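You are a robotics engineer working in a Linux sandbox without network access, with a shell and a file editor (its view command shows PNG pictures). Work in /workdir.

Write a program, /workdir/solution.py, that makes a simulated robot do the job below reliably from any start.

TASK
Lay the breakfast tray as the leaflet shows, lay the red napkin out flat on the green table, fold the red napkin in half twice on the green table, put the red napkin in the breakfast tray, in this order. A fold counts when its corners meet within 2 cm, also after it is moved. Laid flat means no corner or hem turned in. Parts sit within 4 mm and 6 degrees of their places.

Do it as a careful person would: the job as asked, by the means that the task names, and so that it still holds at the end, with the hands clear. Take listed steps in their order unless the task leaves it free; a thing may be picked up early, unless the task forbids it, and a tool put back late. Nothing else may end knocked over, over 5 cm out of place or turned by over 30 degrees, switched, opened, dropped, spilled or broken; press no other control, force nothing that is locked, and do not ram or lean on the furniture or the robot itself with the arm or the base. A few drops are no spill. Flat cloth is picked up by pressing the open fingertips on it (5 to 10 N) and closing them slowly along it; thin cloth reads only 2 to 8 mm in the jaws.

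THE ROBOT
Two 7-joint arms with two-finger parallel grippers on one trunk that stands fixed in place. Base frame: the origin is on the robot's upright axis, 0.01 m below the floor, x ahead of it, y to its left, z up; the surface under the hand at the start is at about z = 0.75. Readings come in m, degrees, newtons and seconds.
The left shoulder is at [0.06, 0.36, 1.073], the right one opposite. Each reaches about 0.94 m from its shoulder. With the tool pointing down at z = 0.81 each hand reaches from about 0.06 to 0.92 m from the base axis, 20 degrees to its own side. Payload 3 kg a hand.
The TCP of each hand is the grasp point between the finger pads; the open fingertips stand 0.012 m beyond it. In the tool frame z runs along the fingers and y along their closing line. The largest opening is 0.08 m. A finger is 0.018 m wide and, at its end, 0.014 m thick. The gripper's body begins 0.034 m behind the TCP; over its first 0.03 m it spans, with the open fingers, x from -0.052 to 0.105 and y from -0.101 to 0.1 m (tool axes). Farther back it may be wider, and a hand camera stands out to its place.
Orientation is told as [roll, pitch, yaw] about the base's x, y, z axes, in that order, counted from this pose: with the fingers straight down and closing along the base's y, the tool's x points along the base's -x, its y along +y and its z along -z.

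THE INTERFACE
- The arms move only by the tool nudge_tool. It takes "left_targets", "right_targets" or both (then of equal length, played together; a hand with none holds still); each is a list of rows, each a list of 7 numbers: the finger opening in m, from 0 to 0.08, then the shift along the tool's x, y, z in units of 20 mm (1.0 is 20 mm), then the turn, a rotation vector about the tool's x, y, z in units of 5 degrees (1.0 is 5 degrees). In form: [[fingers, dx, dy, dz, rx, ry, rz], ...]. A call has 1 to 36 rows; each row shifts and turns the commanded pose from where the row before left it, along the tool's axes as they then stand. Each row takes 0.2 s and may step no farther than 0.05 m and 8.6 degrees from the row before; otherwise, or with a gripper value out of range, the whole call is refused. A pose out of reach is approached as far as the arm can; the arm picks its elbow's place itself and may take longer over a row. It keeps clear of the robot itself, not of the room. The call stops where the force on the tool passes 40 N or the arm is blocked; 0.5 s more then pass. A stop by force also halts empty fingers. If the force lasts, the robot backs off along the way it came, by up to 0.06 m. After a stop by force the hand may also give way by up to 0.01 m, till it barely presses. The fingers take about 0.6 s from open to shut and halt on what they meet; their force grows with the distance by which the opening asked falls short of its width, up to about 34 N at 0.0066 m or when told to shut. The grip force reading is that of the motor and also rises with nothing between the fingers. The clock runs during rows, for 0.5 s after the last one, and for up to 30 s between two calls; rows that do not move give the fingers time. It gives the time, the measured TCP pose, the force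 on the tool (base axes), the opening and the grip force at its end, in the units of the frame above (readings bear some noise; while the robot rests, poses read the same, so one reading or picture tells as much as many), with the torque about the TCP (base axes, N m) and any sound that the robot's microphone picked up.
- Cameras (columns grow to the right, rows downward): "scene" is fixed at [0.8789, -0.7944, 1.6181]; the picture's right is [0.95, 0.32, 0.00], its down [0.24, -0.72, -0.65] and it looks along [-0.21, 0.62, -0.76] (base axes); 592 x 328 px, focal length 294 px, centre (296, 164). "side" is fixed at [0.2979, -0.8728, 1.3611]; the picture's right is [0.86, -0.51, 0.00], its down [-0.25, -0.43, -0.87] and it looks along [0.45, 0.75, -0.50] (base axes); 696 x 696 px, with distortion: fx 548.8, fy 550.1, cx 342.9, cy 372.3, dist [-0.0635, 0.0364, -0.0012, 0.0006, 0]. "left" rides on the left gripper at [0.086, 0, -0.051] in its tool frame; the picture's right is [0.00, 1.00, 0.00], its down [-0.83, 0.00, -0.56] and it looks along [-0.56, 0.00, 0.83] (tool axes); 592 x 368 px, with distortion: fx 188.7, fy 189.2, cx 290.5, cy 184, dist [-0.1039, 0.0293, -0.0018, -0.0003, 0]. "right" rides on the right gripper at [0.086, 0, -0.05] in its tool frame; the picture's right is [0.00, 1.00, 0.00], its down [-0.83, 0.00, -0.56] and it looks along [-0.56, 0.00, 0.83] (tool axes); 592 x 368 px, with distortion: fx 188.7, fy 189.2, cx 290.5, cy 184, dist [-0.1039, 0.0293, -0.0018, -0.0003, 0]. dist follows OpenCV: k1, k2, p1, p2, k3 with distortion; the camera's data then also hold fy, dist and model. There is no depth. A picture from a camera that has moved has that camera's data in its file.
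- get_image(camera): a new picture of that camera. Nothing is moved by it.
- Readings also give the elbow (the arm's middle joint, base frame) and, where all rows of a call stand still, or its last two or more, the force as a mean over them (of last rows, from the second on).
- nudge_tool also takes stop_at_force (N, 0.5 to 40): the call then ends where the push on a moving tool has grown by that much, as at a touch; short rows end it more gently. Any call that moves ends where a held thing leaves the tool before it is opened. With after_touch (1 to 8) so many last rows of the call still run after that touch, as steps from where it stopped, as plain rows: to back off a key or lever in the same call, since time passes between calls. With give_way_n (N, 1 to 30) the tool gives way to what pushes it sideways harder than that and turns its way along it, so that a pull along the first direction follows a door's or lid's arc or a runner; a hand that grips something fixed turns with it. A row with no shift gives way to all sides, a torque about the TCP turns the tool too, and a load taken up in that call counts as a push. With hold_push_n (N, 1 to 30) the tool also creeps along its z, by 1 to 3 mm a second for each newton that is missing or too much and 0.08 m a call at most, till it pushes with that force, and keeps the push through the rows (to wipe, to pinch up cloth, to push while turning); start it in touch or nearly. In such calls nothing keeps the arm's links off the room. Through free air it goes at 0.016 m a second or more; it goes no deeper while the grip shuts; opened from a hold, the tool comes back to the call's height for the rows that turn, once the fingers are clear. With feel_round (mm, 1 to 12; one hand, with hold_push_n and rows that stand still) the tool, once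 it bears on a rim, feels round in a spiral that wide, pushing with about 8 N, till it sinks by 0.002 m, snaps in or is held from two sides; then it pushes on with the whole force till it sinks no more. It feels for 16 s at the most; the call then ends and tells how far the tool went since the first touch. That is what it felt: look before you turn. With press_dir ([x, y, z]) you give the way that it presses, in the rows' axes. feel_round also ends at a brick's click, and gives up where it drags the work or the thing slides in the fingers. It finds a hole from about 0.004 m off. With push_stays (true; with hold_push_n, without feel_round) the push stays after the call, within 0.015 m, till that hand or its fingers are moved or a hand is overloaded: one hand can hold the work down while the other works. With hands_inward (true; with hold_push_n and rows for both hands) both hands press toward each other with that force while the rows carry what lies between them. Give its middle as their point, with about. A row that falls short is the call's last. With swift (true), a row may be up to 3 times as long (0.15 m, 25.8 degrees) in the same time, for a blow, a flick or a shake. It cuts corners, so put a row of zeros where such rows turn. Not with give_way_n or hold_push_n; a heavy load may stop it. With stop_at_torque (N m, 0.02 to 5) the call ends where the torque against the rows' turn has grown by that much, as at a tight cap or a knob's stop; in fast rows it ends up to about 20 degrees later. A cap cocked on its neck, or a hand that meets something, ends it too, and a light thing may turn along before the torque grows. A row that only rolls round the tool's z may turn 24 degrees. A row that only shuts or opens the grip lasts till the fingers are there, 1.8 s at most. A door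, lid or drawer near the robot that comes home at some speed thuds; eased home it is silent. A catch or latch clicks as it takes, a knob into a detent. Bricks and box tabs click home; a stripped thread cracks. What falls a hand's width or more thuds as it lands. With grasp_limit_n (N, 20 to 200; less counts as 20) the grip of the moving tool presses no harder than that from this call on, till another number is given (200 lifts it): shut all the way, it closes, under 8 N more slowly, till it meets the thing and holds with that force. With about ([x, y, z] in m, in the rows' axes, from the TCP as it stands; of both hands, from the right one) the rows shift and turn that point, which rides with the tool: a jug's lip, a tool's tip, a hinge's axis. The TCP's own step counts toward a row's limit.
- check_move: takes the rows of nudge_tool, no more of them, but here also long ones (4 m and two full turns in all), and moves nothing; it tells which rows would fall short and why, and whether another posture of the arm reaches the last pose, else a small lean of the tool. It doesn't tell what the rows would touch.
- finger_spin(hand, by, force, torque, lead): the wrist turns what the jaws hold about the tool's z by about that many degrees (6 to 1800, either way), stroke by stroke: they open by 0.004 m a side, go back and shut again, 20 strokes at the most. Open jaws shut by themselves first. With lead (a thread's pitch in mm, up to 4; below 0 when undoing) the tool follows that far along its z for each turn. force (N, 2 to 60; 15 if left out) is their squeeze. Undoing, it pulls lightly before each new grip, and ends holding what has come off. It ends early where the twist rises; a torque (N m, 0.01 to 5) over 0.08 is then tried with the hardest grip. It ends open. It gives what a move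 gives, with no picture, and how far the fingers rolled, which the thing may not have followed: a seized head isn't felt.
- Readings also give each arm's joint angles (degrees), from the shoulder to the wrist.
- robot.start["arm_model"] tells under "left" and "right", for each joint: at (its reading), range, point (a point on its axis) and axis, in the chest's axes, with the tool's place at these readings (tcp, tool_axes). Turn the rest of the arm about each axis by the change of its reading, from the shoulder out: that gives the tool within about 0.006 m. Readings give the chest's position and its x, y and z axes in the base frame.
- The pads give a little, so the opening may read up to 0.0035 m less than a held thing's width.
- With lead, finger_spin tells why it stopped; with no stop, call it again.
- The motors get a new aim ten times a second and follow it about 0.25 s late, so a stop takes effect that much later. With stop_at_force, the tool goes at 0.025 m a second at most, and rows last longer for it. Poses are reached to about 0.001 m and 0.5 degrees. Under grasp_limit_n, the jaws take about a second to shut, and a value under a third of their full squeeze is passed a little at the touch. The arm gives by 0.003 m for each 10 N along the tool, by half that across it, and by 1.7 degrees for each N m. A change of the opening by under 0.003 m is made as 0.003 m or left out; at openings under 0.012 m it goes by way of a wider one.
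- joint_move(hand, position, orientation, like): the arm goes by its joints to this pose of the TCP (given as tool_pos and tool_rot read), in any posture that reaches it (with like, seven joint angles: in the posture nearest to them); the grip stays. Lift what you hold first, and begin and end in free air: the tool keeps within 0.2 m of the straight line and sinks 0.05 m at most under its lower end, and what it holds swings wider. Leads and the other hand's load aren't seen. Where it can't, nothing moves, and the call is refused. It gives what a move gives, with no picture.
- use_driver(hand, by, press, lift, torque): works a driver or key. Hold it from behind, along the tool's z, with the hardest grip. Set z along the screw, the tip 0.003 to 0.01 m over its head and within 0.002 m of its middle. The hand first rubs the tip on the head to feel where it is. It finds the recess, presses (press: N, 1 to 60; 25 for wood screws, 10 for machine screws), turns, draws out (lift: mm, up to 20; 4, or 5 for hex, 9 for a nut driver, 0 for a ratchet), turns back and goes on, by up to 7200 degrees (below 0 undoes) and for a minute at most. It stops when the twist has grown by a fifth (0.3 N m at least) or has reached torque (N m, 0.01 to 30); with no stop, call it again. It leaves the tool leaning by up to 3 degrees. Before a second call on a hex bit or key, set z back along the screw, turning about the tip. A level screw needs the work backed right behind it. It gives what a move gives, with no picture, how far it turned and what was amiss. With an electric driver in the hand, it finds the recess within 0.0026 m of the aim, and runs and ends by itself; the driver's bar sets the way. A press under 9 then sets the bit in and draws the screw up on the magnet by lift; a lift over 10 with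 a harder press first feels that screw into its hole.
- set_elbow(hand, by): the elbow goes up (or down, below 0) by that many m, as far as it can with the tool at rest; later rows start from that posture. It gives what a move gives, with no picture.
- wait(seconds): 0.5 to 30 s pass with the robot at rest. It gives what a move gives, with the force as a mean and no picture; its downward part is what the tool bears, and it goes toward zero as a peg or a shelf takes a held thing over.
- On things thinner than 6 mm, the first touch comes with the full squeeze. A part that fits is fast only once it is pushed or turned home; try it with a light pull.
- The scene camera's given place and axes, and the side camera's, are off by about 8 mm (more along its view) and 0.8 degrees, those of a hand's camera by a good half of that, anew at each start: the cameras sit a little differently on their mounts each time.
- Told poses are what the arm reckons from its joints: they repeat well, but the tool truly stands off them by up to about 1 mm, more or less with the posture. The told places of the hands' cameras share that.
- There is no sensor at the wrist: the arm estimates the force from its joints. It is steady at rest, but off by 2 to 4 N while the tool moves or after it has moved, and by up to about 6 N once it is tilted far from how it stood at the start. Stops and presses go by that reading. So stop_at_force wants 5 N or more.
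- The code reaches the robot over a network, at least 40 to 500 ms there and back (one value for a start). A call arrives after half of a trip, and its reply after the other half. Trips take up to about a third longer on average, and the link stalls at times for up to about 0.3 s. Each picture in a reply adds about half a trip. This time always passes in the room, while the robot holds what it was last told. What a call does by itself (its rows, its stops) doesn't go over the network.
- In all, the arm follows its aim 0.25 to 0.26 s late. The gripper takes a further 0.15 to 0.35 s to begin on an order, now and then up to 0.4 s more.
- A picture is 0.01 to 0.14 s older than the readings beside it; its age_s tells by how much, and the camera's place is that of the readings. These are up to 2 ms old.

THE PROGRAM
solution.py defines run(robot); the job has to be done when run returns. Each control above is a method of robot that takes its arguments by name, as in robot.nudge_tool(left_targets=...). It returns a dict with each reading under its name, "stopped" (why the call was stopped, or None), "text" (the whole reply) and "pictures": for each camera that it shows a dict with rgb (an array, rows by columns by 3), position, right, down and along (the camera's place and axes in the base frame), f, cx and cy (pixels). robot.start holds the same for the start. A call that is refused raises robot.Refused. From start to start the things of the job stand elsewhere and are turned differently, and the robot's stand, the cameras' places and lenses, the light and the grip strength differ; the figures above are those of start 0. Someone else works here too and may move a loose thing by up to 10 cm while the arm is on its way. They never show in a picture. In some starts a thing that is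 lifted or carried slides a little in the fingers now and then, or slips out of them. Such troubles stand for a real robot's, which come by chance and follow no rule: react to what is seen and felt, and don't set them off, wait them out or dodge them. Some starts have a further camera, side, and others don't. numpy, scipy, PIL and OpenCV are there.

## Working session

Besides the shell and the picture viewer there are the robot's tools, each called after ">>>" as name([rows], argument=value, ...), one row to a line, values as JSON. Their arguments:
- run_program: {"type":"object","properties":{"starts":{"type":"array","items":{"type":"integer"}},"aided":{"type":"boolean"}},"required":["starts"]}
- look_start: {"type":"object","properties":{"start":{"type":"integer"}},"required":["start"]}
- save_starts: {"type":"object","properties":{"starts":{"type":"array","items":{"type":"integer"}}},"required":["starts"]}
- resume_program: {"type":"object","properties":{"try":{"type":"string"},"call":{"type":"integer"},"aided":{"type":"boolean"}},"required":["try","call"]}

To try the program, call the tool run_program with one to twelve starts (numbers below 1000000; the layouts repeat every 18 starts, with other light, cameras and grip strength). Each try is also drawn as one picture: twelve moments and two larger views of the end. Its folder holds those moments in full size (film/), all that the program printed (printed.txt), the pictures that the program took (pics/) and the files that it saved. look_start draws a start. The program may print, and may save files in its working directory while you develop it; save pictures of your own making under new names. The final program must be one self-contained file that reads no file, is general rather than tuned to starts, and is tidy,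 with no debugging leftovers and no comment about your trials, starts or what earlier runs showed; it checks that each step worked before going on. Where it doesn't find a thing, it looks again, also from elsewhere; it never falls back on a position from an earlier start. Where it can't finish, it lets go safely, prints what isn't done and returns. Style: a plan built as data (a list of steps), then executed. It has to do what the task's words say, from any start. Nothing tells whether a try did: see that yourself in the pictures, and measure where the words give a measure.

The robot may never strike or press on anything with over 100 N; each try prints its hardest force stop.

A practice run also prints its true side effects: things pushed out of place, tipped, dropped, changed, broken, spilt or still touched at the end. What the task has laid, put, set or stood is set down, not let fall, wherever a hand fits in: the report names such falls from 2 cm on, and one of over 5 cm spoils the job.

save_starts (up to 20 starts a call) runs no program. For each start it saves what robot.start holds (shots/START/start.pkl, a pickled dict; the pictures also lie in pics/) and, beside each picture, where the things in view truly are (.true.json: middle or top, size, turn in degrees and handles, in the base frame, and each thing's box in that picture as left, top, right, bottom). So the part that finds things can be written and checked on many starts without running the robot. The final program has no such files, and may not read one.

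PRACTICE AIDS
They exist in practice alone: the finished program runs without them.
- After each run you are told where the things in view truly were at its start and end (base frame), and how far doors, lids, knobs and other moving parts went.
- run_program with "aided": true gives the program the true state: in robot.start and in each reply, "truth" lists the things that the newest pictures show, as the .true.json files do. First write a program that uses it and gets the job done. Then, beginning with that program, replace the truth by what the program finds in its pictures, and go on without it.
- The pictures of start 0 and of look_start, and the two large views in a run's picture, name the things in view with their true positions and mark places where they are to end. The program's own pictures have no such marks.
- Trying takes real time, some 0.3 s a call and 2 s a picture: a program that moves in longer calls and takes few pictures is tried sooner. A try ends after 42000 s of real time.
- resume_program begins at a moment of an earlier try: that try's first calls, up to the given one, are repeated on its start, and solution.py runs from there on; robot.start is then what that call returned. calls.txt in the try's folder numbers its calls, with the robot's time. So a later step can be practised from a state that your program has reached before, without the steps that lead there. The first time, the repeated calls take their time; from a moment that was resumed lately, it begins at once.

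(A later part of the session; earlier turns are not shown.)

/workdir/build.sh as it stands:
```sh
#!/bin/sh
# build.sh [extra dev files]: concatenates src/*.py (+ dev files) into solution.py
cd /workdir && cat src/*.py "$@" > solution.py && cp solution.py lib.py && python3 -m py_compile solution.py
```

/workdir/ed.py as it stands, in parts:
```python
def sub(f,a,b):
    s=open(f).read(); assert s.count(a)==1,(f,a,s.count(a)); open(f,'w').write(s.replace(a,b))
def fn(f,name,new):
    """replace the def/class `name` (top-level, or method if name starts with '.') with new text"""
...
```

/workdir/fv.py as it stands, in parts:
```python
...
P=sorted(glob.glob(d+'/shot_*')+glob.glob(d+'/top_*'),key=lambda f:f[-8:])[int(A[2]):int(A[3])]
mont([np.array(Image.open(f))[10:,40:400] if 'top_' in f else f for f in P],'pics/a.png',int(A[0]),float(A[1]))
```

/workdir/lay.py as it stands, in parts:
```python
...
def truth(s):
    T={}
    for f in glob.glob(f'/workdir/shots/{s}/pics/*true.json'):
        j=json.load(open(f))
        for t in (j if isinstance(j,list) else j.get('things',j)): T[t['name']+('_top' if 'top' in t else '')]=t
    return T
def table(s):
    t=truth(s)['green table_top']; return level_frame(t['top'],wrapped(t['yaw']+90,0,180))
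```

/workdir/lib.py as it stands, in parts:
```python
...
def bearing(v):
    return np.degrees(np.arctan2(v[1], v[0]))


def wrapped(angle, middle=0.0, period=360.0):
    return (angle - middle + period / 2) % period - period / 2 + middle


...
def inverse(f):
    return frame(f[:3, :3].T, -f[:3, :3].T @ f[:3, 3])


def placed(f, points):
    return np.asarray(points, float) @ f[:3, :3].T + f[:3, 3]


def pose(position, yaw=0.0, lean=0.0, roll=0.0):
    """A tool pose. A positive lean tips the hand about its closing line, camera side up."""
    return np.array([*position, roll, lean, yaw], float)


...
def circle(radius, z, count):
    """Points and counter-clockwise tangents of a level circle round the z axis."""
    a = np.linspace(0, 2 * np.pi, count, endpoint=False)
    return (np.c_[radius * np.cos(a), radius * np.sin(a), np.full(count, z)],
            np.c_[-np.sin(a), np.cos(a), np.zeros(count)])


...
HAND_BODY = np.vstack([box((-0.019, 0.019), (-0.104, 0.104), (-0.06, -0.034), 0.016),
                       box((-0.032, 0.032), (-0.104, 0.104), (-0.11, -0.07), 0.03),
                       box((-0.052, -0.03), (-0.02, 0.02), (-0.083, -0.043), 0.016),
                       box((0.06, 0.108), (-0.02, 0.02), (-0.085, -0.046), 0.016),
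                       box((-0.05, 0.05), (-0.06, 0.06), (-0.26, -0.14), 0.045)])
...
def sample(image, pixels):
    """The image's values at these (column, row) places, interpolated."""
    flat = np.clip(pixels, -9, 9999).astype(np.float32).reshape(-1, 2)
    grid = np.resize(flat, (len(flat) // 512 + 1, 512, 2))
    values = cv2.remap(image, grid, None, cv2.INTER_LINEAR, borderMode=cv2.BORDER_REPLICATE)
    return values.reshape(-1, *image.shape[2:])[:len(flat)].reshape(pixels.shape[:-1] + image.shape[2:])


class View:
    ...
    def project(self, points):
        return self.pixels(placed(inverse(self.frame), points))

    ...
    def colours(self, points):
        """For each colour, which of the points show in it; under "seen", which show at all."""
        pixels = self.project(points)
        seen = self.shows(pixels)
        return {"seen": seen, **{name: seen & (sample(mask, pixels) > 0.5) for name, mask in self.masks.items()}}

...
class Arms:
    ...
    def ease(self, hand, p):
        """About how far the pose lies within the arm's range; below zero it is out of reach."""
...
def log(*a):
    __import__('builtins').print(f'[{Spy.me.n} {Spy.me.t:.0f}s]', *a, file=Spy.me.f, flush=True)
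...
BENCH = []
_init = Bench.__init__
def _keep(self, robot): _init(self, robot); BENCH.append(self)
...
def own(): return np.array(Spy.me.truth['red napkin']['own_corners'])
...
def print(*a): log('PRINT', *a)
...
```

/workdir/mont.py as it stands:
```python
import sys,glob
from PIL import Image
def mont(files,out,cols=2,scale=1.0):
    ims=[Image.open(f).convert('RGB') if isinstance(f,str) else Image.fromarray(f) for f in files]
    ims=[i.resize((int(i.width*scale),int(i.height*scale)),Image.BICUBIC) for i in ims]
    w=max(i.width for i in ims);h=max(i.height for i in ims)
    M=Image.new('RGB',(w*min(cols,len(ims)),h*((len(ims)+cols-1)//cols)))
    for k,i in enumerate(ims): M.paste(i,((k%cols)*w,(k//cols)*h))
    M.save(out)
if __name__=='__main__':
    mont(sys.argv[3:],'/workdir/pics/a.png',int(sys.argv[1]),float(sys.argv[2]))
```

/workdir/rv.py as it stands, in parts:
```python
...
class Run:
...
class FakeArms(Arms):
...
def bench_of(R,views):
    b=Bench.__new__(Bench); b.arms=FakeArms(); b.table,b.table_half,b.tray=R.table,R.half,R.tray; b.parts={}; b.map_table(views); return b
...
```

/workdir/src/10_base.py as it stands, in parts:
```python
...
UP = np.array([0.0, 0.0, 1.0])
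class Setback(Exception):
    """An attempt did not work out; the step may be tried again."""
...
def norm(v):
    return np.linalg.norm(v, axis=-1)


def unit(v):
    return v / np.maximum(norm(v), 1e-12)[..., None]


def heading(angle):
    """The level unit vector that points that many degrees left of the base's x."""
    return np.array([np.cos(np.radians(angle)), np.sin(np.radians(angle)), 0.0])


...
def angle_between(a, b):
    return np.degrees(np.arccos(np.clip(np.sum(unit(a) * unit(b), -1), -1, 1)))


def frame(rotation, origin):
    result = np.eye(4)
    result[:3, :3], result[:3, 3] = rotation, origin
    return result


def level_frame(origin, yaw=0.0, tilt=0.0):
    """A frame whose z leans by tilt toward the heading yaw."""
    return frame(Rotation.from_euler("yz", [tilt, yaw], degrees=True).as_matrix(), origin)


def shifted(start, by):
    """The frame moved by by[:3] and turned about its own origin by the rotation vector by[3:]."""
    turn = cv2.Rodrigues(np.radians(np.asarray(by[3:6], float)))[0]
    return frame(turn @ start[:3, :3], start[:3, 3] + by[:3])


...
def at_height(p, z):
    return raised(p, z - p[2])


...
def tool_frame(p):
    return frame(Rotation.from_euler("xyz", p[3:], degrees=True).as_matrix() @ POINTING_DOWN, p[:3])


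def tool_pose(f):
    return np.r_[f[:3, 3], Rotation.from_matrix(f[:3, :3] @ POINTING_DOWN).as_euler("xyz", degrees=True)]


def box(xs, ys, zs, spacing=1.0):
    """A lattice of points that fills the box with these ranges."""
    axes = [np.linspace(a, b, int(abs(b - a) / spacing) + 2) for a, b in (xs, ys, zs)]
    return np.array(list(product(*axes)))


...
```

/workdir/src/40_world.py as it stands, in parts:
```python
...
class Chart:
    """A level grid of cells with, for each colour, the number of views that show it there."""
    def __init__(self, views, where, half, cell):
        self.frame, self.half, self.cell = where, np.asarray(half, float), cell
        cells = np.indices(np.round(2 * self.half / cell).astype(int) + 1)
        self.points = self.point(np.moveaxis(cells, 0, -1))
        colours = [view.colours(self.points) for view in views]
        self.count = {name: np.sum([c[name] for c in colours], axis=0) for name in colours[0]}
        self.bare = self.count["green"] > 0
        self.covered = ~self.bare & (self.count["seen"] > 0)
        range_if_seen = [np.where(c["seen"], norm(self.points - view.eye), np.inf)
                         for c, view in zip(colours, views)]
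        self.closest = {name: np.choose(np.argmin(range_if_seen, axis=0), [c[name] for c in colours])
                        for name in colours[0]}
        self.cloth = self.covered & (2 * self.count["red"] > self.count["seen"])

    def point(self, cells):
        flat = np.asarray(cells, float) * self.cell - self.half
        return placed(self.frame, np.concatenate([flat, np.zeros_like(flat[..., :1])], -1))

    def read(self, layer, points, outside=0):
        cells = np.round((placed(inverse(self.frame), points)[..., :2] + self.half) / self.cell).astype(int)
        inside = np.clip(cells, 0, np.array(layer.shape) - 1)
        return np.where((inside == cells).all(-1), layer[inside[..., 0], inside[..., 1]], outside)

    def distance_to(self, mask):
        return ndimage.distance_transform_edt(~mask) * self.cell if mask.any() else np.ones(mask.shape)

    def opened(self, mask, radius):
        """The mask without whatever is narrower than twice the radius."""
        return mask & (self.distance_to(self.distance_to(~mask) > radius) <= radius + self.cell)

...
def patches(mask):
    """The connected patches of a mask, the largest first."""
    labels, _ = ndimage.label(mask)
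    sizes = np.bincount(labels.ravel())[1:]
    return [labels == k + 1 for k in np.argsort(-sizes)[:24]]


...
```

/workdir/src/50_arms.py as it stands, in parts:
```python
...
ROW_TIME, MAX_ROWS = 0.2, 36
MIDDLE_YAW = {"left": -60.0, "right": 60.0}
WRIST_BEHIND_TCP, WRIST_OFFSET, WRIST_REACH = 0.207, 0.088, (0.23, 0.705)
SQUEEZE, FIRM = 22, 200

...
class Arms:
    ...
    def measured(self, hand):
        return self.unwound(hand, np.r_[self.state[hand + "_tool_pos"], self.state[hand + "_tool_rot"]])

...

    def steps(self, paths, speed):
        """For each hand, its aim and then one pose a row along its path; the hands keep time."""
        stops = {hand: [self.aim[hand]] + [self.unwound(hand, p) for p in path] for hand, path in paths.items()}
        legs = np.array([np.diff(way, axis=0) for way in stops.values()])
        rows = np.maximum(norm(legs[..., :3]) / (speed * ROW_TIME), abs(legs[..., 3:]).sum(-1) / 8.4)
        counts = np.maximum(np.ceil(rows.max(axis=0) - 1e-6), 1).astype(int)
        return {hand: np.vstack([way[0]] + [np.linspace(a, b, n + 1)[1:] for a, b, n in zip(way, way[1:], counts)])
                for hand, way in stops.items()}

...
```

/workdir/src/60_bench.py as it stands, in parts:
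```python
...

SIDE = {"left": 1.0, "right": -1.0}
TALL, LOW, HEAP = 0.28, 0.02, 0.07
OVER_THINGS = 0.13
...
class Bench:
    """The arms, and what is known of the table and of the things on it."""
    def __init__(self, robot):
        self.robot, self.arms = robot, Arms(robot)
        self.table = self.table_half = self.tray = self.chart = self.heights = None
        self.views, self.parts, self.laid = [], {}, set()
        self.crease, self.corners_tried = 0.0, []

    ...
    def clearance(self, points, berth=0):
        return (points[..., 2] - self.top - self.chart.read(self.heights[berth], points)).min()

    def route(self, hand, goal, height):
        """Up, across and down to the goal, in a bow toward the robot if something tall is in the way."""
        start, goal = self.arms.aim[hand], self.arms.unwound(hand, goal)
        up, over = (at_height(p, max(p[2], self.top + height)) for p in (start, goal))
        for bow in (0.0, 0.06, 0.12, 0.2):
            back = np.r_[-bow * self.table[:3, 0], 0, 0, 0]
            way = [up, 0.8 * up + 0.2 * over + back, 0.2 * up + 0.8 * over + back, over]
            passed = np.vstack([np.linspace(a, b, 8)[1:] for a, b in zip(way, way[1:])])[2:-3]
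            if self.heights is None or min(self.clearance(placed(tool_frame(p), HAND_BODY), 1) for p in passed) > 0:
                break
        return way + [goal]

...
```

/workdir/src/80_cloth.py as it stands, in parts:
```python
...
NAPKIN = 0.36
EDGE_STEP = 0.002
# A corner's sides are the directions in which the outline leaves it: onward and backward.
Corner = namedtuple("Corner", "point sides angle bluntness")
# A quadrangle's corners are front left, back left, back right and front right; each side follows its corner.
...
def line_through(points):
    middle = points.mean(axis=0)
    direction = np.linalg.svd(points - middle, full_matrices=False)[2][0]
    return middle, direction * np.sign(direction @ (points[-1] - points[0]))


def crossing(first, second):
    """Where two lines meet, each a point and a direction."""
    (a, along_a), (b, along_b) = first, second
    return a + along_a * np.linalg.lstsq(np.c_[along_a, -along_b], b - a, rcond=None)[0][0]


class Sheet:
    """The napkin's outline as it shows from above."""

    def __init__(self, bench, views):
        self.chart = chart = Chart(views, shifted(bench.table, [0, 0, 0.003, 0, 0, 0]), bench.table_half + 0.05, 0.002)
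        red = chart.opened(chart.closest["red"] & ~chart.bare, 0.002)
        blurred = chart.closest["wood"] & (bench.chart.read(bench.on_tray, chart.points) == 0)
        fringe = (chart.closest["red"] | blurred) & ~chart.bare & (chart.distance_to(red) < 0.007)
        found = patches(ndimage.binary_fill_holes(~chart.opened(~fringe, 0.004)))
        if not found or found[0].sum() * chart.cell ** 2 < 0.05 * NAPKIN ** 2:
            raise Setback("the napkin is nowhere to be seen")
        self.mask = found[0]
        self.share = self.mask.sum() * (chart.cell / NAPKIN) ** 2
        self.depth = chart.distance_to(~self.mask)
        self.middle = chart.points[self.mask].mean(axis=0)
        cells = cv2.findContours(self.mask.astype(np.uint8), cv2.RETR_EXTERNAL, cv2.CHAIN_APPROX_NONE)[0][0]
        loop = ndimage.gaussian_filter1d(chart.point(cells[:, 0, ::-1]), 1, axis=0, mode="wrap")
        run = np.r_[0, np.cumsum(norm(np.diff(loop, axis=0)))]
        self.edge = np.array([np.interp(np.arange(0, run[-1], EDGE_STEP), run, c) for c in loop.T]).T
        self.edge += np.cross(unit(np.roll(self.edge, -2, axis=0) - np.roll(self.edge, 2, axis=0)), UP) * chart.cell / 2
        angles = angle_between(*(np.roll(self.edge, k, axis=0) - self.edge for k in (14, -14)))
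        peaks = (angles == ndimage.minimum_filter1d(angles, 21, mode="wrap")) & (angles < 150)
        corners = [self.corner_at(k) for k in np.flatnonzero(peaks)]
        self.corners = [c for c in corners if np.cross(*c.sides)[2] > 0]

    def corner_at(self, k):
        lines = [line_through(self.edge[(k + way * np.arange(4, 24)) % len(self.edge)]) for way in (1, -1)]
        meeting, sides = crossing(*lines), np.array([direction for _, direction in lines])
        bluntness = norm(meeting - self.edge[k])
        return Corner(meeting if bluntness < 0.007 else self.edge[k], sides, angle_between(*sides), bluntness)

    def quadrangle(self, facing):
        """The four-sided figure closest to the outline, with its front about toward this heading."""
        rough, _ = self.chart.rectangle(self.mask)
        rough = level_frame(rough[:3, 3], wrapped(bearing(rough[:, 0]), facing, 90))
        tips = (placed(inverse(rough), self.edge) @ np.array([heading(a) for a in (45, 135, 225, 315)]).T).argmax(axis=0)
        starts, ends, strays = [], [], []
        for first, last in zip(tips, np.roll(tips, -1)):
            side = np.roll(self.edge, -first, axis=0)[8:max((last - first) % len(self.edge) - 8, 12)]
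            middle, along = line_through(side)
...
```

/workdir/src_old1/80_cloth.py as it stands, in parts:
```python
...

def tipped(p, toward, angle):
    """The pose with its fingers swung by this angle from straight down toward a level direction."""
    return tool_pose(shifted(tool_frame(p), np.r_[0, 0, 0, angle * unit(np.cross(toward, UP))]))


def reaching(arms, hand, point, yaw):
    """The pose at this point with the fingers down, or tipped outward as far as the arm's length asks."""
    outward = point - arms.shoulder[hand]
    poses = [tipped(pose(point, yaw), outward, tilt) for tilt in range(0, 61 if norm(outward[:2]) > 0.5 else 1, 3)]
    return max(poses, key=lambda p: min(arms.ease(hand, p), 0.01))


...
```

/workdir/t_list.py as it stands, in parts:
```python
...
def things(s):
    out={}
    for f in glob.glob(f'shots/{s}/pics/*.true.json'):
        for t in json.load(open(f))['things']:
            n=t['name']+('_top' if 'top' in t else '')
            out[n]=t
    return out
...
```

```bash
cd /workdir
cat lay.py t1.py mock.py; python3 - <<'E'
from rv import *
a=FakeArms()
for z in (.012,.2,.38,.5):
    for lean in (-40,-18,0,20,35):
        xs=[x for x in np.arange(.1,1.1,.005) if a.ease('left',pose([x,.14,.74+z],0,lean))>.005]
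        print(z,lean,np.round([xs[0],xs[-1]],3) if xs else None,end=' | ')
    print()
E
```

```text
import json,glob,pickle
from rv import *
def truth(s):
    T={}
    for f in glob.glob(f'/workdir/shots/{s}/pics/*true.json'):
        j=json.load(open(f))
        for t in (j if isinstance(j,list) else j.get('things',j)): T[t['name']+('_top' if 'top' in t else '')]=t
    return T
def table(s):
    t=truth(s)['green table_top']; return level_frame(t['top'],wrapped(t['yaw']+90,0,180))
from rv import *
import time
np.set_printoptions(precision=3,suppress=True)
R=Run('runs/015_start8'); ks=sorted(R.pics); N=[int(f[-8:-4]) for f in sorted(glob.glob(R.d+'/mask_*'))]
pre=[k for k in ks if k<N[0]-1][-2:]
b=bench_of(R,[R.view(k) for k in pre]); b.arms.can_follow=lambda p:True; b.corners_tried=[]
for n in N:
    t=time.time(); s=Sheet(b,[R.view(n-1),R.view(n)]); q=s.quadrangle(0); print(n,q.sides,q.stray.round(4),is_flat(b,s),round(time.time()-t,1))
    l,lane,c=next(lifts_by_two_corners(b,s,[]),(None,)*3)
    if l: print('  ',lane,[(p.pose,p.still) for p in l.pinches.values()],hem_likeness(*c).round(2),round(time.time()-t,1))
l,lane=lift_to_fold(b,s,FIRST_FOLD); print(lane,l.place,l.poses(lane))
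R=Run('runs/027_start8'); s=Sheet(b,[R.view(5),R.view(6)]); b.crease=40; print(s.quadrangle(40))
l,lane=lift_to_fold(b,s,SECOND_FOLD); print(lane,l.place,l.pinches,l.poses(lane))
s=Sheet(b,[R.view(25),R.view(26)]); b.crease=-50; print(s.quadrangle(-50),packet_frame(b,s))
"""smoke test of the napkin stage of solution.py with a kinematic fake robot"""
import os,sys,pickle,numpy as np,cv2,inspect
os.makedirs('/tmp/mock',exist_ok=True); sys.path.insert(0,'/workdir'); os.chdir('/tmp/mock')
import solution as S
from solution import *
D=pickle.load(open('/workdir/runs/015_start8/data.pkl','rb')); P0=[p for p in D['pics'].values() if p['cam']=='left'][0]
def rect(f,x0,x1,w): return placed(f,[[x1,w/2,0],[x0,w/2,0],[x0,-w/2,0],[x1,-w/2,0]])
class R:
    class Refused(Exception): pass
    def __init__(s):
        s.f={h:tool_frame(pose([.5,.25*SIDE[h],1.0])) for h in HANDS}; s.g=dict.fromkeys(HANDS,.08); s.cloth=rect(D['table']@level_frame([-.14,.1,0]),-.1,.1,.3); s.start=s.wait()
        K=np.array([[P0['f'],0,P0['cx']-.5],[0,P0['fy'],P0['cy']-.5],[0,0,1]]); px=np.indices((368,592))[::-1].reshape(2,-1).T.astype(float)
        s.rays=np.c_[cv2.undistortPoints(px[:,None],K,np.array(P0['dist'],float))[:,0],np.ones(len(px))]
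    def wait(s,**k):
        r={'time_s':0,'text':'time_s','stopped':None,'chest axes':np.eye(3),'chest position':[0,0,1.073],'truth':[dict(name='red napkin',own_corners=s.cloth,lies_open=1,top_z=.75)]}
        for h in HANDS: p=tool_pose(s.f[h]); r.update({h+'_tool_pos':p[:3],h+'_tool_rot':p[3:],h+'_finger_gap':max(s.g[h],.002),h+'_force':[0,0,0]})
        return r
    def check_move(s,**k): return {'text':''}
    def nudge_tool(s,**k):
        n={len(k[h+'_targets']) for h in HANDS if h+'_targets' in k}; assert len(n)==1 and 0<max(n)<=36
        for h in HANDS:
            f0=s.f[h]
            for r in k.get(h+'_targets',[]):
                r=np.array(r); m=3 if k.get('swift') else 1; assert 0<=r[0]<=.08 and norm(r[1:4])*.02<=.05*m and norm(r[4:])*5<=8.6*m,r
                s.g[h]=r[0]; s.f[h]=s.f[h]@frame(Rotation.from_rotvec(r[4:]*5,degrees=True).as_matrix(),r[1:4]*.02)
            if h+'_targets' in k and k.get('hold_push_n') and s.g[h]==.08: s.cloth=placed(s.f[h]@inverse(f0),s.cloth)
        return s.wait()
    def get_image(s,camera):
        h=camera if camera in HANDS else 'left'; t,e=D['mount'][h]; c=s.f[h]@t; ct=c@shifted(np.eye(4),e); d=s.rays@ct[:3,:3].T
        p=ct[:3,3]+d*((D['table'][2,3]-ct[2,3])/np.minimum(d[:,2],-1e-3))[:,None]; im=np.full((len(p),3),120,np.uint8)
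        for q,col in ((rect(D['table'],-.35,.35,.99),(100,130,95)),(rect(D['tray'],-.158,.158,.248),(140,80,45)),(rect(D['table']@level_frame([.2,-.2,0]),-.1,.1,.42),(220,210,200)),(s.cloth,(200,50,50))):
            im[np.all([np.cross(b-a,p-a)[:,2]>0 for a,b in zip(q,np.roll(q,-1,0))],0)]=col
        r=s.wait(); r['pictures']={camera:dict({k:P0[k] for k in ('f','fy','cx','cy','dist')},rgb=im.reshape(368,592,3),position=c[:3,3],right=c[:3,0],down=c[:3,1],along=c[:3,2])}; return r
r=R()
def bearings(b):
    for h in HANDS: b.arms.mount[h].error=D['mount'][h][1]
    b.table,b.table_half,b.tray=D['table'],D['half'],D['tray']; b.map_table(b.look_from_above())
_lay=Lift.lay
def lay(l,lane,d,*a): _lay(l,lane,d,*a); r.cloth=rect(level_frame([*lane[:2],l.bench.top],lane[3]),.015-d.length,.015,.185 if d is SECOND_FOLD.drape else .364)
Lift.lay=lay
_un=Lift.unpinch
def un(l,*a):
    _un(l,*a)
    if len(l.pinches)==1: r.cloth=rect(D['tray']@level_frame([-.03,0,0]),-.09,.09,.18)
Lift.unpinch=un
S.PLAN[:]=[Step('b',bearings,(),1)]+[s._replace(attempts=2) for s in S.PLAN if 'napkin' in s.name and 'off' not in s.name]
S.run(r)
if os.path.exists('log.txt'): os.system("grep -A12 -E 'Traceback' log.txt | tail -8; grep -E 'PRINT|END' log.txt | cut -c1-150; rm log.txt")Traceback (most recent call last):
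  File "<stdin>", line 6, in <module>
TypeError: print() got an unexpected keyword argument 'end'
```

```bash
cd /workdir && sed -i 's/cat src\/\*.py "$@" > solution.py && cp solution.py lib.py/cat src\/*.py "$@" > solution.py \&\& cat src\/*.py dev\/debug.py > lib.py/' build.sh && ./build.sh && python3 - <<'E'
from lay import *
a=FakeArms()
for z in (.012,.2,.38,.5):
    for lean in (-40,-18,0,20,35):
        xs=[x for x in np.arange(.1,1.1,.005) if a.ease('left',pose([x,.14,.74+z],0,lean))>.005]
        print(z,lean,np.round([xs[0],xs[-1]],3) if xs else None,end=' | ')
    print()
for s in range(18):
    T=truth(s); t=table(s); l=[v for k,v in T.items() if 'tray leaflet' in k][0]
    print(s,t[:2,3].round(2),round(bearing(t[:,0])),placed(inverse(t),l['centre'])[:2].round(2),round(wrapped(l['yaw']+90-bearing(t[:,0]))),end=' ; ')
E
```

```text
0.012 -40 [0.7   0.895] | 0.012 -18 [0.385 0.855] | 0.012 0 [0.255 0.805] | 0.012 20 [0.19 0.73] | 0.012 35 [0.125 0.67 ] | 
0.2 -40 [0.415 0.925] | 0.2 -18 [0.355 0.875] | 0.2 0 [0.28 0.81] | 0.2 20 [0.205 0.73 ] | 0.2 35 [0.155 0.675] | 
0.38 -40 [0.1  0.91] | 0.38 -18 [0.1  0.84] | 0.38 0 [0.1   0.765] | 0.38 20 [0.1  0.68] | 0.38 35 [0.1   0.625] | 
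0.5 -40 [0.1  0.87] | 0.5 -18 [0.1   0.785] | 0.5 0 [0.1 0.7] | 0.5 20 [0.1   0.615] | 0.5 35 [0.145 0.56 ] | Traceback (most recent call last):
  File "<stdin>", line 9, in <module>
IndexError: list index out of range
```

```bash
cd /workdir && rm -rf src_old2 && cp -r src src_old2 && python3 - <<'E'
from ed import *
W='src/40_world.py'
sub(W,'''        range_if_seen = [np.where(c["seen"], norm(self.points - view.eye), np.inf)
                         for c, view in zip(colours, views)]
        self.closest = {name: np.choose(np.argmin(range_if_seen, axis=0), [c[name] for c in colours])
                        for name in colours[0]}
''','''        nearest = np.argmin([np.where(c["seen"], norm(self.points - view.eye), np.inf)
                             for c, view in zip(colours, views)], axis=0)
        self.closest = {name: np.choose(nearest, [c[name] for c in colours]) for name in colours[0]}
        self.rgb = np.choose(nearest[..., None], [sample(view.rgb, view.project(self.points)) for view in views])
''')
sub(W,'''    def read(self, layer, points, outside=0):
        cells = np.round((placed(inverse(self.frame), points)[..., :2] + self.half) / self.cell).astype(int)
''','''    def cells(self, points):
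        return (placed(inverse(self.frame), points)[..., :2] + self.half) / self.cell

    def read(self, layer, points, outside=0):
        cells = np.round(self.cells(points)).astype(int)
''')
sub(W,'''    def opened(self, mask, radius):''','''    def depth_in(self, mask):
        """How far each cell lies inside the mask; below zero, outside."""
        return self.distance_to(~mask) - self.distance_to(mask)

    def opened(self, mask, radius):''')
A='src/50_arms.py'
sub(A,'(0.23, 0.705)\n','(0.235, 0.705)\nELBOW_OUT = [-55, 35, 85, 105, -35, 80]\n')
sub(A,'MIDDLE_YAW = {','SIDE = {"left": 1.0, "right": -1.0}\nMIDDLE_YAW = {')
sub(A,'''    def steps(self, paths, speed):''','''    def gap_between(self, poses):
        """About how far the hands, the wrists and the forearms stay apart in these poses."""
        limbs = []
        for hand, p in poses.items():
            flange = placed(tool_frame(p), [0, 0, -WRIST_BEHIND_TCP])
            arm = level_frame(at_height(flange, 0), bearing(flange - self.shoulder[hand]))
            limbs.append(placed(arm, np.vstack([[0, 0, 0], box((-0.36, -WRIST_OFFSET), (-0.07, 0), (0, 0), 0.05)])))
        hands = [placed(tool_frame(p), HAND_BODY) for p in poses.values()]
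        return min(cdist(*hands).min(), cdist(*limbs).min() - 0.11)

    def spread_elbows(self):
        """Swing the elbows outward, so that the forearms keep apart; the tools end where they are."""
        for hand, p in self.aim.items():
            outward = SIDE[hand] * heading(bearing(p[:3] - self.shoulder[hand]) + 90)
            if (self.state[hand + "_elbow"] - self.shoulder[hand]) @ outward < 0.08:
                self.state = self.robot.joint_move(hand=hand, position=p[:3].tolist(), orientation=p[3:].tolist(),
                                                   like=ELBOW_OUT + [self.state[hand + "_joint angles"][6]])
                self.aim[hand] = self.measured(hand)

    def steps(self, paths, speed):''')
B='src/60_bench.py'
sub(B,'SIDE = {"left": 1.0, "right": -1.0}\n','')
sub(B,'self.crease, self.corners_tried = 0.0, []','self.napkin, self.crease, self.last_pinches = None, 0.0, []')
sub(B,'''    def route(self, hand, goal, height):''','''    def room(self, hand, p):
        """By how much the pose is within reach and the hand's body clear of things."""
        return min(self.arms.ease(hand, p), self.clearance(placed(tool_frame(p), HAND_BODY), 1) - 0.008)

    def reaching(self, hand, point, yaw):
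        """The pose at this point with the fingers down, or leaning no more than it takes to have room there."""
        upright, outward = pose(point, yaw), point - self.arms.shoulder[hand]
        if self.room(hand, upright) > 0.01:
            return upright
        poses = [pose(point, yaw, lean) for lean in sorted(range(-18, 25, 3), key=abs)]
        if point[2] > self.top + 0.09 and norm(outward[:2]) > 0.5:
            poses += [tipped(upright, outward, tilt) for tilt in range(3, 61, 3)]
        return max(poses, key=lambda p: min(self.room(hand, p), 0.01))

    def route(self, hand, goal, height):''')
sub('src/10_base.py','''def box(xs, ys, zs''','''def tipped(p, toward, angle):
    """The tool pose with its fingers swung by this angle from straight down toward a level direction."""
    return tool_pose(shifted(tool_frame(p), np.r_[0, 0, 0, angle * unit(np.cross(toward, UP))]))


def carried(p, motion):
    """The tool pose after a level motion, given as a frame."""
    return np.r_[placed(motion, p[:3]), p[3:5], p[5] + bearing(motion[:, 0])]


def box(xs, ys, zs''')
C='src/80_cloth.py'
sub(C,'"point sides angle bluntness")','"point sides angle bluntness roughness")')
fn(C,'.__init__','''
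    def __init__(self, bench, views):
        surface = shifted(bench.table, [0, 0, 0.002, 0, 0, 0])
        self.chart = chart = Chart(views, surface, bench.table_half + 0.05, 0.002)
        red = chart.opened(chart.closest["red"] & ~chart.bare, 0.002)
        blurred = chart.closest["wood"] & (chart.distance_to(chart.bare) < 0.007) & (chart.distance_to(red) < 0.007)
        found = patches(ndimage.binary_fill_holes(~chart.opened(~(red | blurred), 0.004)))
        if not found or found[0].sum() * chart.cell ** 2 < 0.05 * NAPKIN ** 2:
            raise Setback("the napkin is nowhere to be seen")
        self.mask = found[0]
        self.middle = at_height(chart.points[self.mask].mean(axis=0), bench.top)
        self.edge = self.sharpened(self.traced())
        self.depth = chart.depth_in(self.mask)
        shade = np.log(chart.rgb[..., 0] + 10)
        self.creases = abs(cv2.GaussianBlur(shade, (0, 0), 1) - cv2.GaussianBlur(shade, (0, 0), 2))
        angles = angle_between(*(np.roll(self.edge, k, axis=0) - self.edge for k in (14, -14)))
        peaks = (angles == ndimage.minimum_filter1d(angles, 21, mode="wrap")) & (angles < 150)
        corners = [self.corner_at(k) for k in np.flatnonzero(peaks)]
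        self.corners = [c for c in corners if np.cross(*c.sides)[2] > 0]

    def traced(self):
        """Evenly spaced points counter-clockwise round the mask."""
        cells = cv2.findContours(self.mask.astype(np.uint8), cv2.RETR_EXTERNAL, cv2.CHAIN_APPROX_NONE)[0][0]
        loop = ndimage.gaussian_filter1d(self.chart.point(cells[:, 0, ::-1]), 1, axis=0, mode="wrap")
        run = np.r_[0, np.cumsum(norm(np.diff(loop, axis=0)))]
        return np.array([np.interp(np.arange(0, run[-1], EDGE_STEP), run, c) for c in loop.T]).T

    def sharpened(self, edge):
        """The outline moved to where the colour is midway between the napkin's and that of the ground."""
        out = np.cross(unit(np.roll(edge, -2, axis=0) - np.roll(edge, 2, axis=0)), UP)
        across = edge[:, None] + out[:, None] * np.linspace(-0.0075, 0.0075, 16)[:, None]
        r, g, _ = sample(self.chart.rgb, self.chart.cells(across)[..., ::-1]).T
        redness = (r - g) / (r + g + 10)
        share = np.clip((redness - redness[-1] + 0.005) / (abs(redness[0] - redness[-1]) + 0.01), 0, 1)
        return edge + out * 0.016 * (share.mean(axis=0)[:, None] - 0.5)
''')
fn(C,'.corner_at','''
    def corner_at(self, k):
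        lines = [line_through(self.edge[(k + way * np.arange(4, 24)) % len(self.edge)]) for way in (1, -1)]
        meeting, sides = crossing(*lines), np.array([direction for _, direction in lines])
        bluntness = norm(meeting - self.edge[k])
        near = (norm(self.chart.points - self.edge[k]) < 0.08) & (self.depth > 0.009)
        roughness = np.percentile(self.creases[near], 95) if near.any() else 1.0
        return Corner(meeting if bluntness < 0.007 else self.edge[k], sides, angle_between(*sides), bluntness, roughness)
''')
E
./build.sh && cat > t2.py <<'E'
from rv import *
import pickle
rows=[]; SH={}
for s in (4,10,14,16):
    R=Run(f'runs/032_start{s}'); ks=sorted(R.pics); N=[int(f[-8:-4]) for f in sorted(glob.glob(R.d+'/mask_*'))]
    pre=[k for k in ks if k<N[0]-1][-6:-2]
    b=bench_of(R,[R.view(k) for k in pre])
    for n in N[:24]:
        sh=Sheet(b,[R.view(n-1),R.view(n)]); t=R.truth(n)['red napkin']; own=np.array(t['own_corners'])
        for c in sh.corners:
            d=norm((own-c.point)[:,:2]); rows.append((s,n,d.min(),own[d.argmin(),2]-b.top,c.angle,c.bluntness,c.roughness))
        if t['lies_open']>.93:
            q=sh.quadrangle(0); o=own[cdist(q.corners,own).argmin(1)]
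            print(s,n,t['lies_open'],(q.sides*1e3).round(),(norm(np.roll(o,-1,0)-o)*1e3).round(),round(q.stray*1e3),(norm((q.corners-o)[:,:2])*1e3).round())
r=np.array(rows); sq=(abs(r[:,4]-90)<18)&(r[:,5]<.007)
for name,m in (('true flat',(r[:,2]<.01)&(r[:,3]<.004)),('true raised',(r[:,2]<.015)&(r[:,3]>=.004)),('false',r[:,2]>.02)):
    print(name,m.sum(),(m&sq).sum(),'rough',np.percentile(r[m&sq,6],[10,30,50,70,90]).round(3),'angle',np.percentile(r[m,4],[5,25,50,75,95]).round(),'blunt',np.percentile(r[m,5]*1e3,[25,50,75,95]).round(1))
E
OMP_NUM_THREADS=1 python3 t2.py
```

```text
4 519 0.94 [371. 371. 347. 358.] [363. 372. 341. 367.] 11 [10.  3.  6.  2.]
10 417 0.95 [365. 370. 366. 335.] [326. 364. 366. 333.] 22 [39.  1.  9.  7.]
10 437 0.94 [344. 368. 363. 351.] [343. 356. 361. 346.] 16 [19. 21.  4.  4.]
10 457 0.97 [354. 367. 374. 340.] [348. 348. 355. 351.] 15 [17.  4. 30.  6.]
10 470 0.95 [373. 371. 357. 351.] [366. 351. 340. 347.] 16 [ 7.  4. 30.  1.]
10 490 0.94 [348. 370. 363. 350.] [337. 351. 339. 353.] 14 [ 9.  3. 28.  9.]
14 347 0.98 [377. 369. 375. 369.] [369. 372. 352. 351.] 17 [ 6.  3.  8. 26.]
14 367 0.99 [377. 373. 368. 369.] [353. 355. 341. 353.] 17 [30.  1. 35.  2.]
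14 426 0.97 [370. 364. 363. 368.] [351. 349. 348. 354.] 13 [26.  2. 23.  1.]
14 446 0.97 [334. 373. 383. 365.] [318. 376. 371. 325.] 30 [51.  6. 10.  3.]
14 458 0.95 [340. 362. 372. 360.] [322. 367. 367. 319.] 29 [52.  7. 10.  4.]
true flat 107 85 rough [0.01  0.012 0.015 0.021 0.043] angle [ 65.  85.  91.  96. 112.] blunt [ 2.3  3.4  6.  16.8]
true raised 59 30 rough [0.013 0.014 0.016 0.019 0.038] angle [ 38.  53.  81.  92. 131.] blunt [ 2.9  4.5 11.3 19.3]
false 279 50 rough [0.015 0.02  0.039 0.047 0.081] angle [ 81. 105. 128. 146. 167.] blunt [ 3.2  5.3  9.3 27.7]
```

```bash
cd /workdir && cat > cc.py <<'E'
# cc.py run n n n ... : rectified crops of the four own corners (from the two looks ending at call n)
import sys
from rv import *
R=Run('runs/'+sys.argv[1]); ims=[]
for n in map(int,sys.argv[2:]):
    V=[R.view(k) for k in (n-1,n) if k in R.pics]; own=np.array(R.truth(n)['red napkin']['own_corners'])
    for k,o in enumerate(own):
        c=Chart(V,level_frame(at_height(o,R.table[2,3]+.002)),(.05,.05),.0005); im=np.clip(c.rgb*1.3,0,255).astype(np.uint8)[::-1,::-1].copy()
        cv2.circle(im,(100,100),3,(255,255,255),-1); cv2.putText(im,f'{n} c{k} z{(o[2]-R.table[2,3])*1e3:.0f}',(3,14),0,.5,(255,255,255),1); ims.append(im)
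mont(ims,'pics/a.png',8)
E
python3 cc.py 032_start14 327 347 367 380 426 446
```

```text
(no output)
```

View /workdir/pics/a.png

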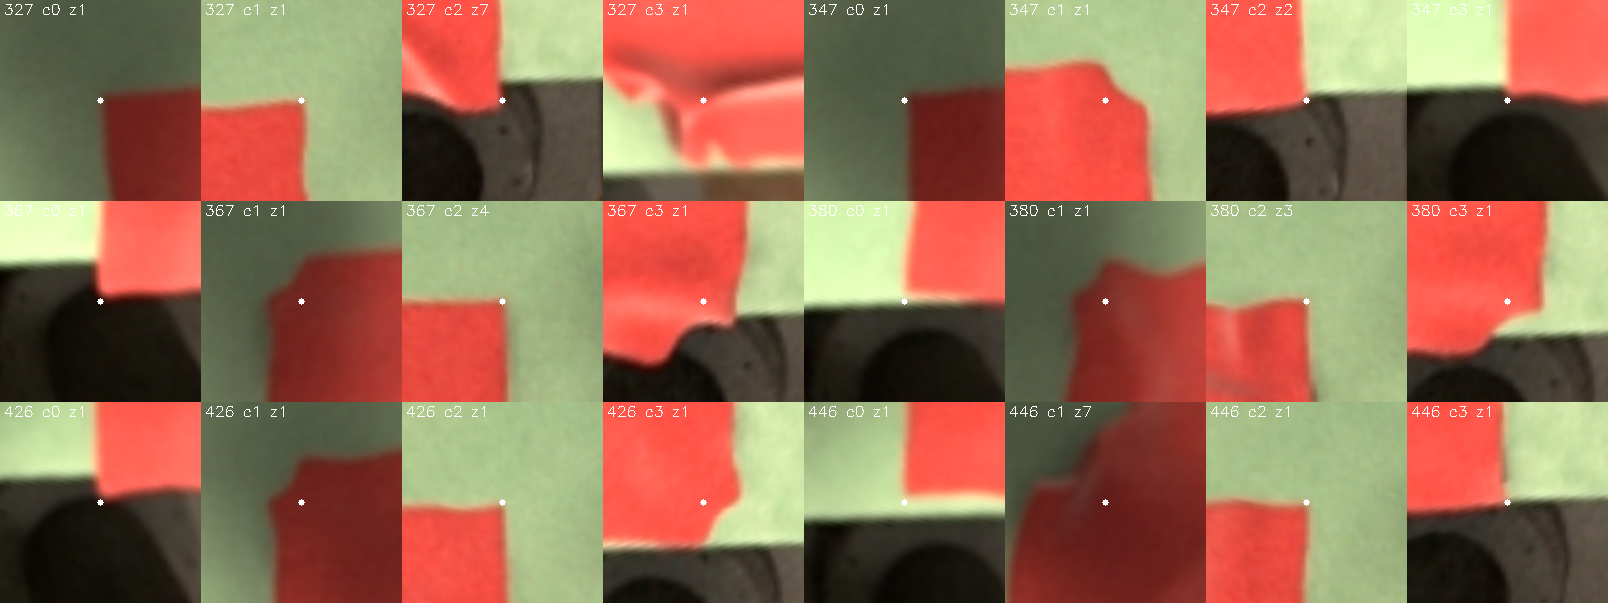

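```bash
cd /workdir
ls; git status 2>/dev/null | head -3; grep -n "def \|^class " src/80_cloth.py src/60_bench.py src/50_arms.py | cut -c1-110
```

```text
J.pkl
__pycache__
ba.pkl
ba.py
build.sh
cc.py
dev
ed.py
fv.py
lay.py
lg.sh
lib.py
mock.py
mont.py
nl.sh
pad.py
pad2.py
pics
runs
rv.py
shots
solution.py
src
src_old1
src_old2
start0
t1.py
t2.py
t_list.py
tc.py
tops.py
tv1.py
tv2.py
tv3.py
tv4.py
tv5.py
vis.py
src/80_cloth.py:12:def line_through(points):
src/80_cloth.py:18:def crossing(first, second):
src/80_cloth.py:24:class Sheet:
src/80_cloth.py:27:    def __init__(self, bench, views):
src/80_cloth.py:46:    def traced(self):
src/80_cloth.py:53:    def sharpened(self, edge):
src/80_cloth.py:62:    def corner_at(self, k):
src/80_cloth.py:70:    def quadrangle(self, facing):
src/80_cloth.py:88:    def pinch_site(self, point, yaw, gap):
src/80_cloth.py:96:def is_rectangle(quadrangle, length, width, tolerance):
src/80_cloth.py:100:def look_at_napkin(bench):
src/60_bench.py:10:class Bench:
src/60_bench.py:13:    def __init__(self, robot):
src/60_bench.py:20:    def top(self):
src/60_bench.py:23:    def get_bearings(self):
src/60_bench.py:43:    def look_from_above(self, ahead=0.0, aside=0.0, height=0.34):
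src/60_bench.py:49:    def look_at_tray(self, tray):
src/60_bench.py:56:    def survey(self, standpoints):
src/60_bench.py:70:    def note_tray(self, tray):
src/60_bench.py:75:    def map_table(self, views):
src/60_bench.py:90:    def note_heights(self, without=None):
src/60_bench.py:102:    def clearance(self, points, berth=0):
src/60_bench.py:105:    def room(self, hand, p):
src/60_bench.py:109:    def reaching(self, hand, point, yaw):
src/60_bench.py:119:    def route(self, hand, goal, height):
src/60_bench.py:131:    def travel(self, goals, height=OVER_THINGS, speed=0.24):
src/60_bench.py:134:    def parked(self, hand):
src/60_bench.py:137:    def send(self, hand, goal, **options):
src/50_arms.py:11:def other(hand):
src/50_arms.py:15:class Arms:
src/50_arms.py:18:    def __init__(self, robot):
src/50_arms.py:30:    def measured(self, hand):
src/50_arms.py:33:    def opening(self, hand):
src/50_arms.py:36:    def is_gripping(self, hand):
src/50_arms.py:41:    def force(self, hand):
src/50_arms.py:45:    def unwound(hand, p):
src/50_arms.py:49:    def ease(self, hand, p):
src/50_arms.py:62:    def gap_between(self, poses):
src/50_arms.py:72:    def spread_elbows(self):
src/50_arms.py:81:    def steps(self, paths, speed):
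src/50_arms.py:90:    def rows(self, hand, poses):
src/50_arms.py:97:    def can_follow(self, paths):
src/50_arms.py:104:    def follow(self, paths, speed, **options):
src/50_arms.py:116:    def take_aim(self, hand, poses):
src/50_arms.py:124:    def move(self, paths, speed=0.24, **options):
src/50_arms.py:129:    def go(self, hand, *poses, speed=0.24):
src/50_arms.py:132:    def touch(self, hand, goal, force=6, speed=0.012):
src/50_arms.py:136:    def jaws(self, gaps, rows=1, pause=0, slides=None, **options):
src/50_arms.py:149:    def rest(self, seconds):
src/50_arms.py:152:    def look(self, hand):
```

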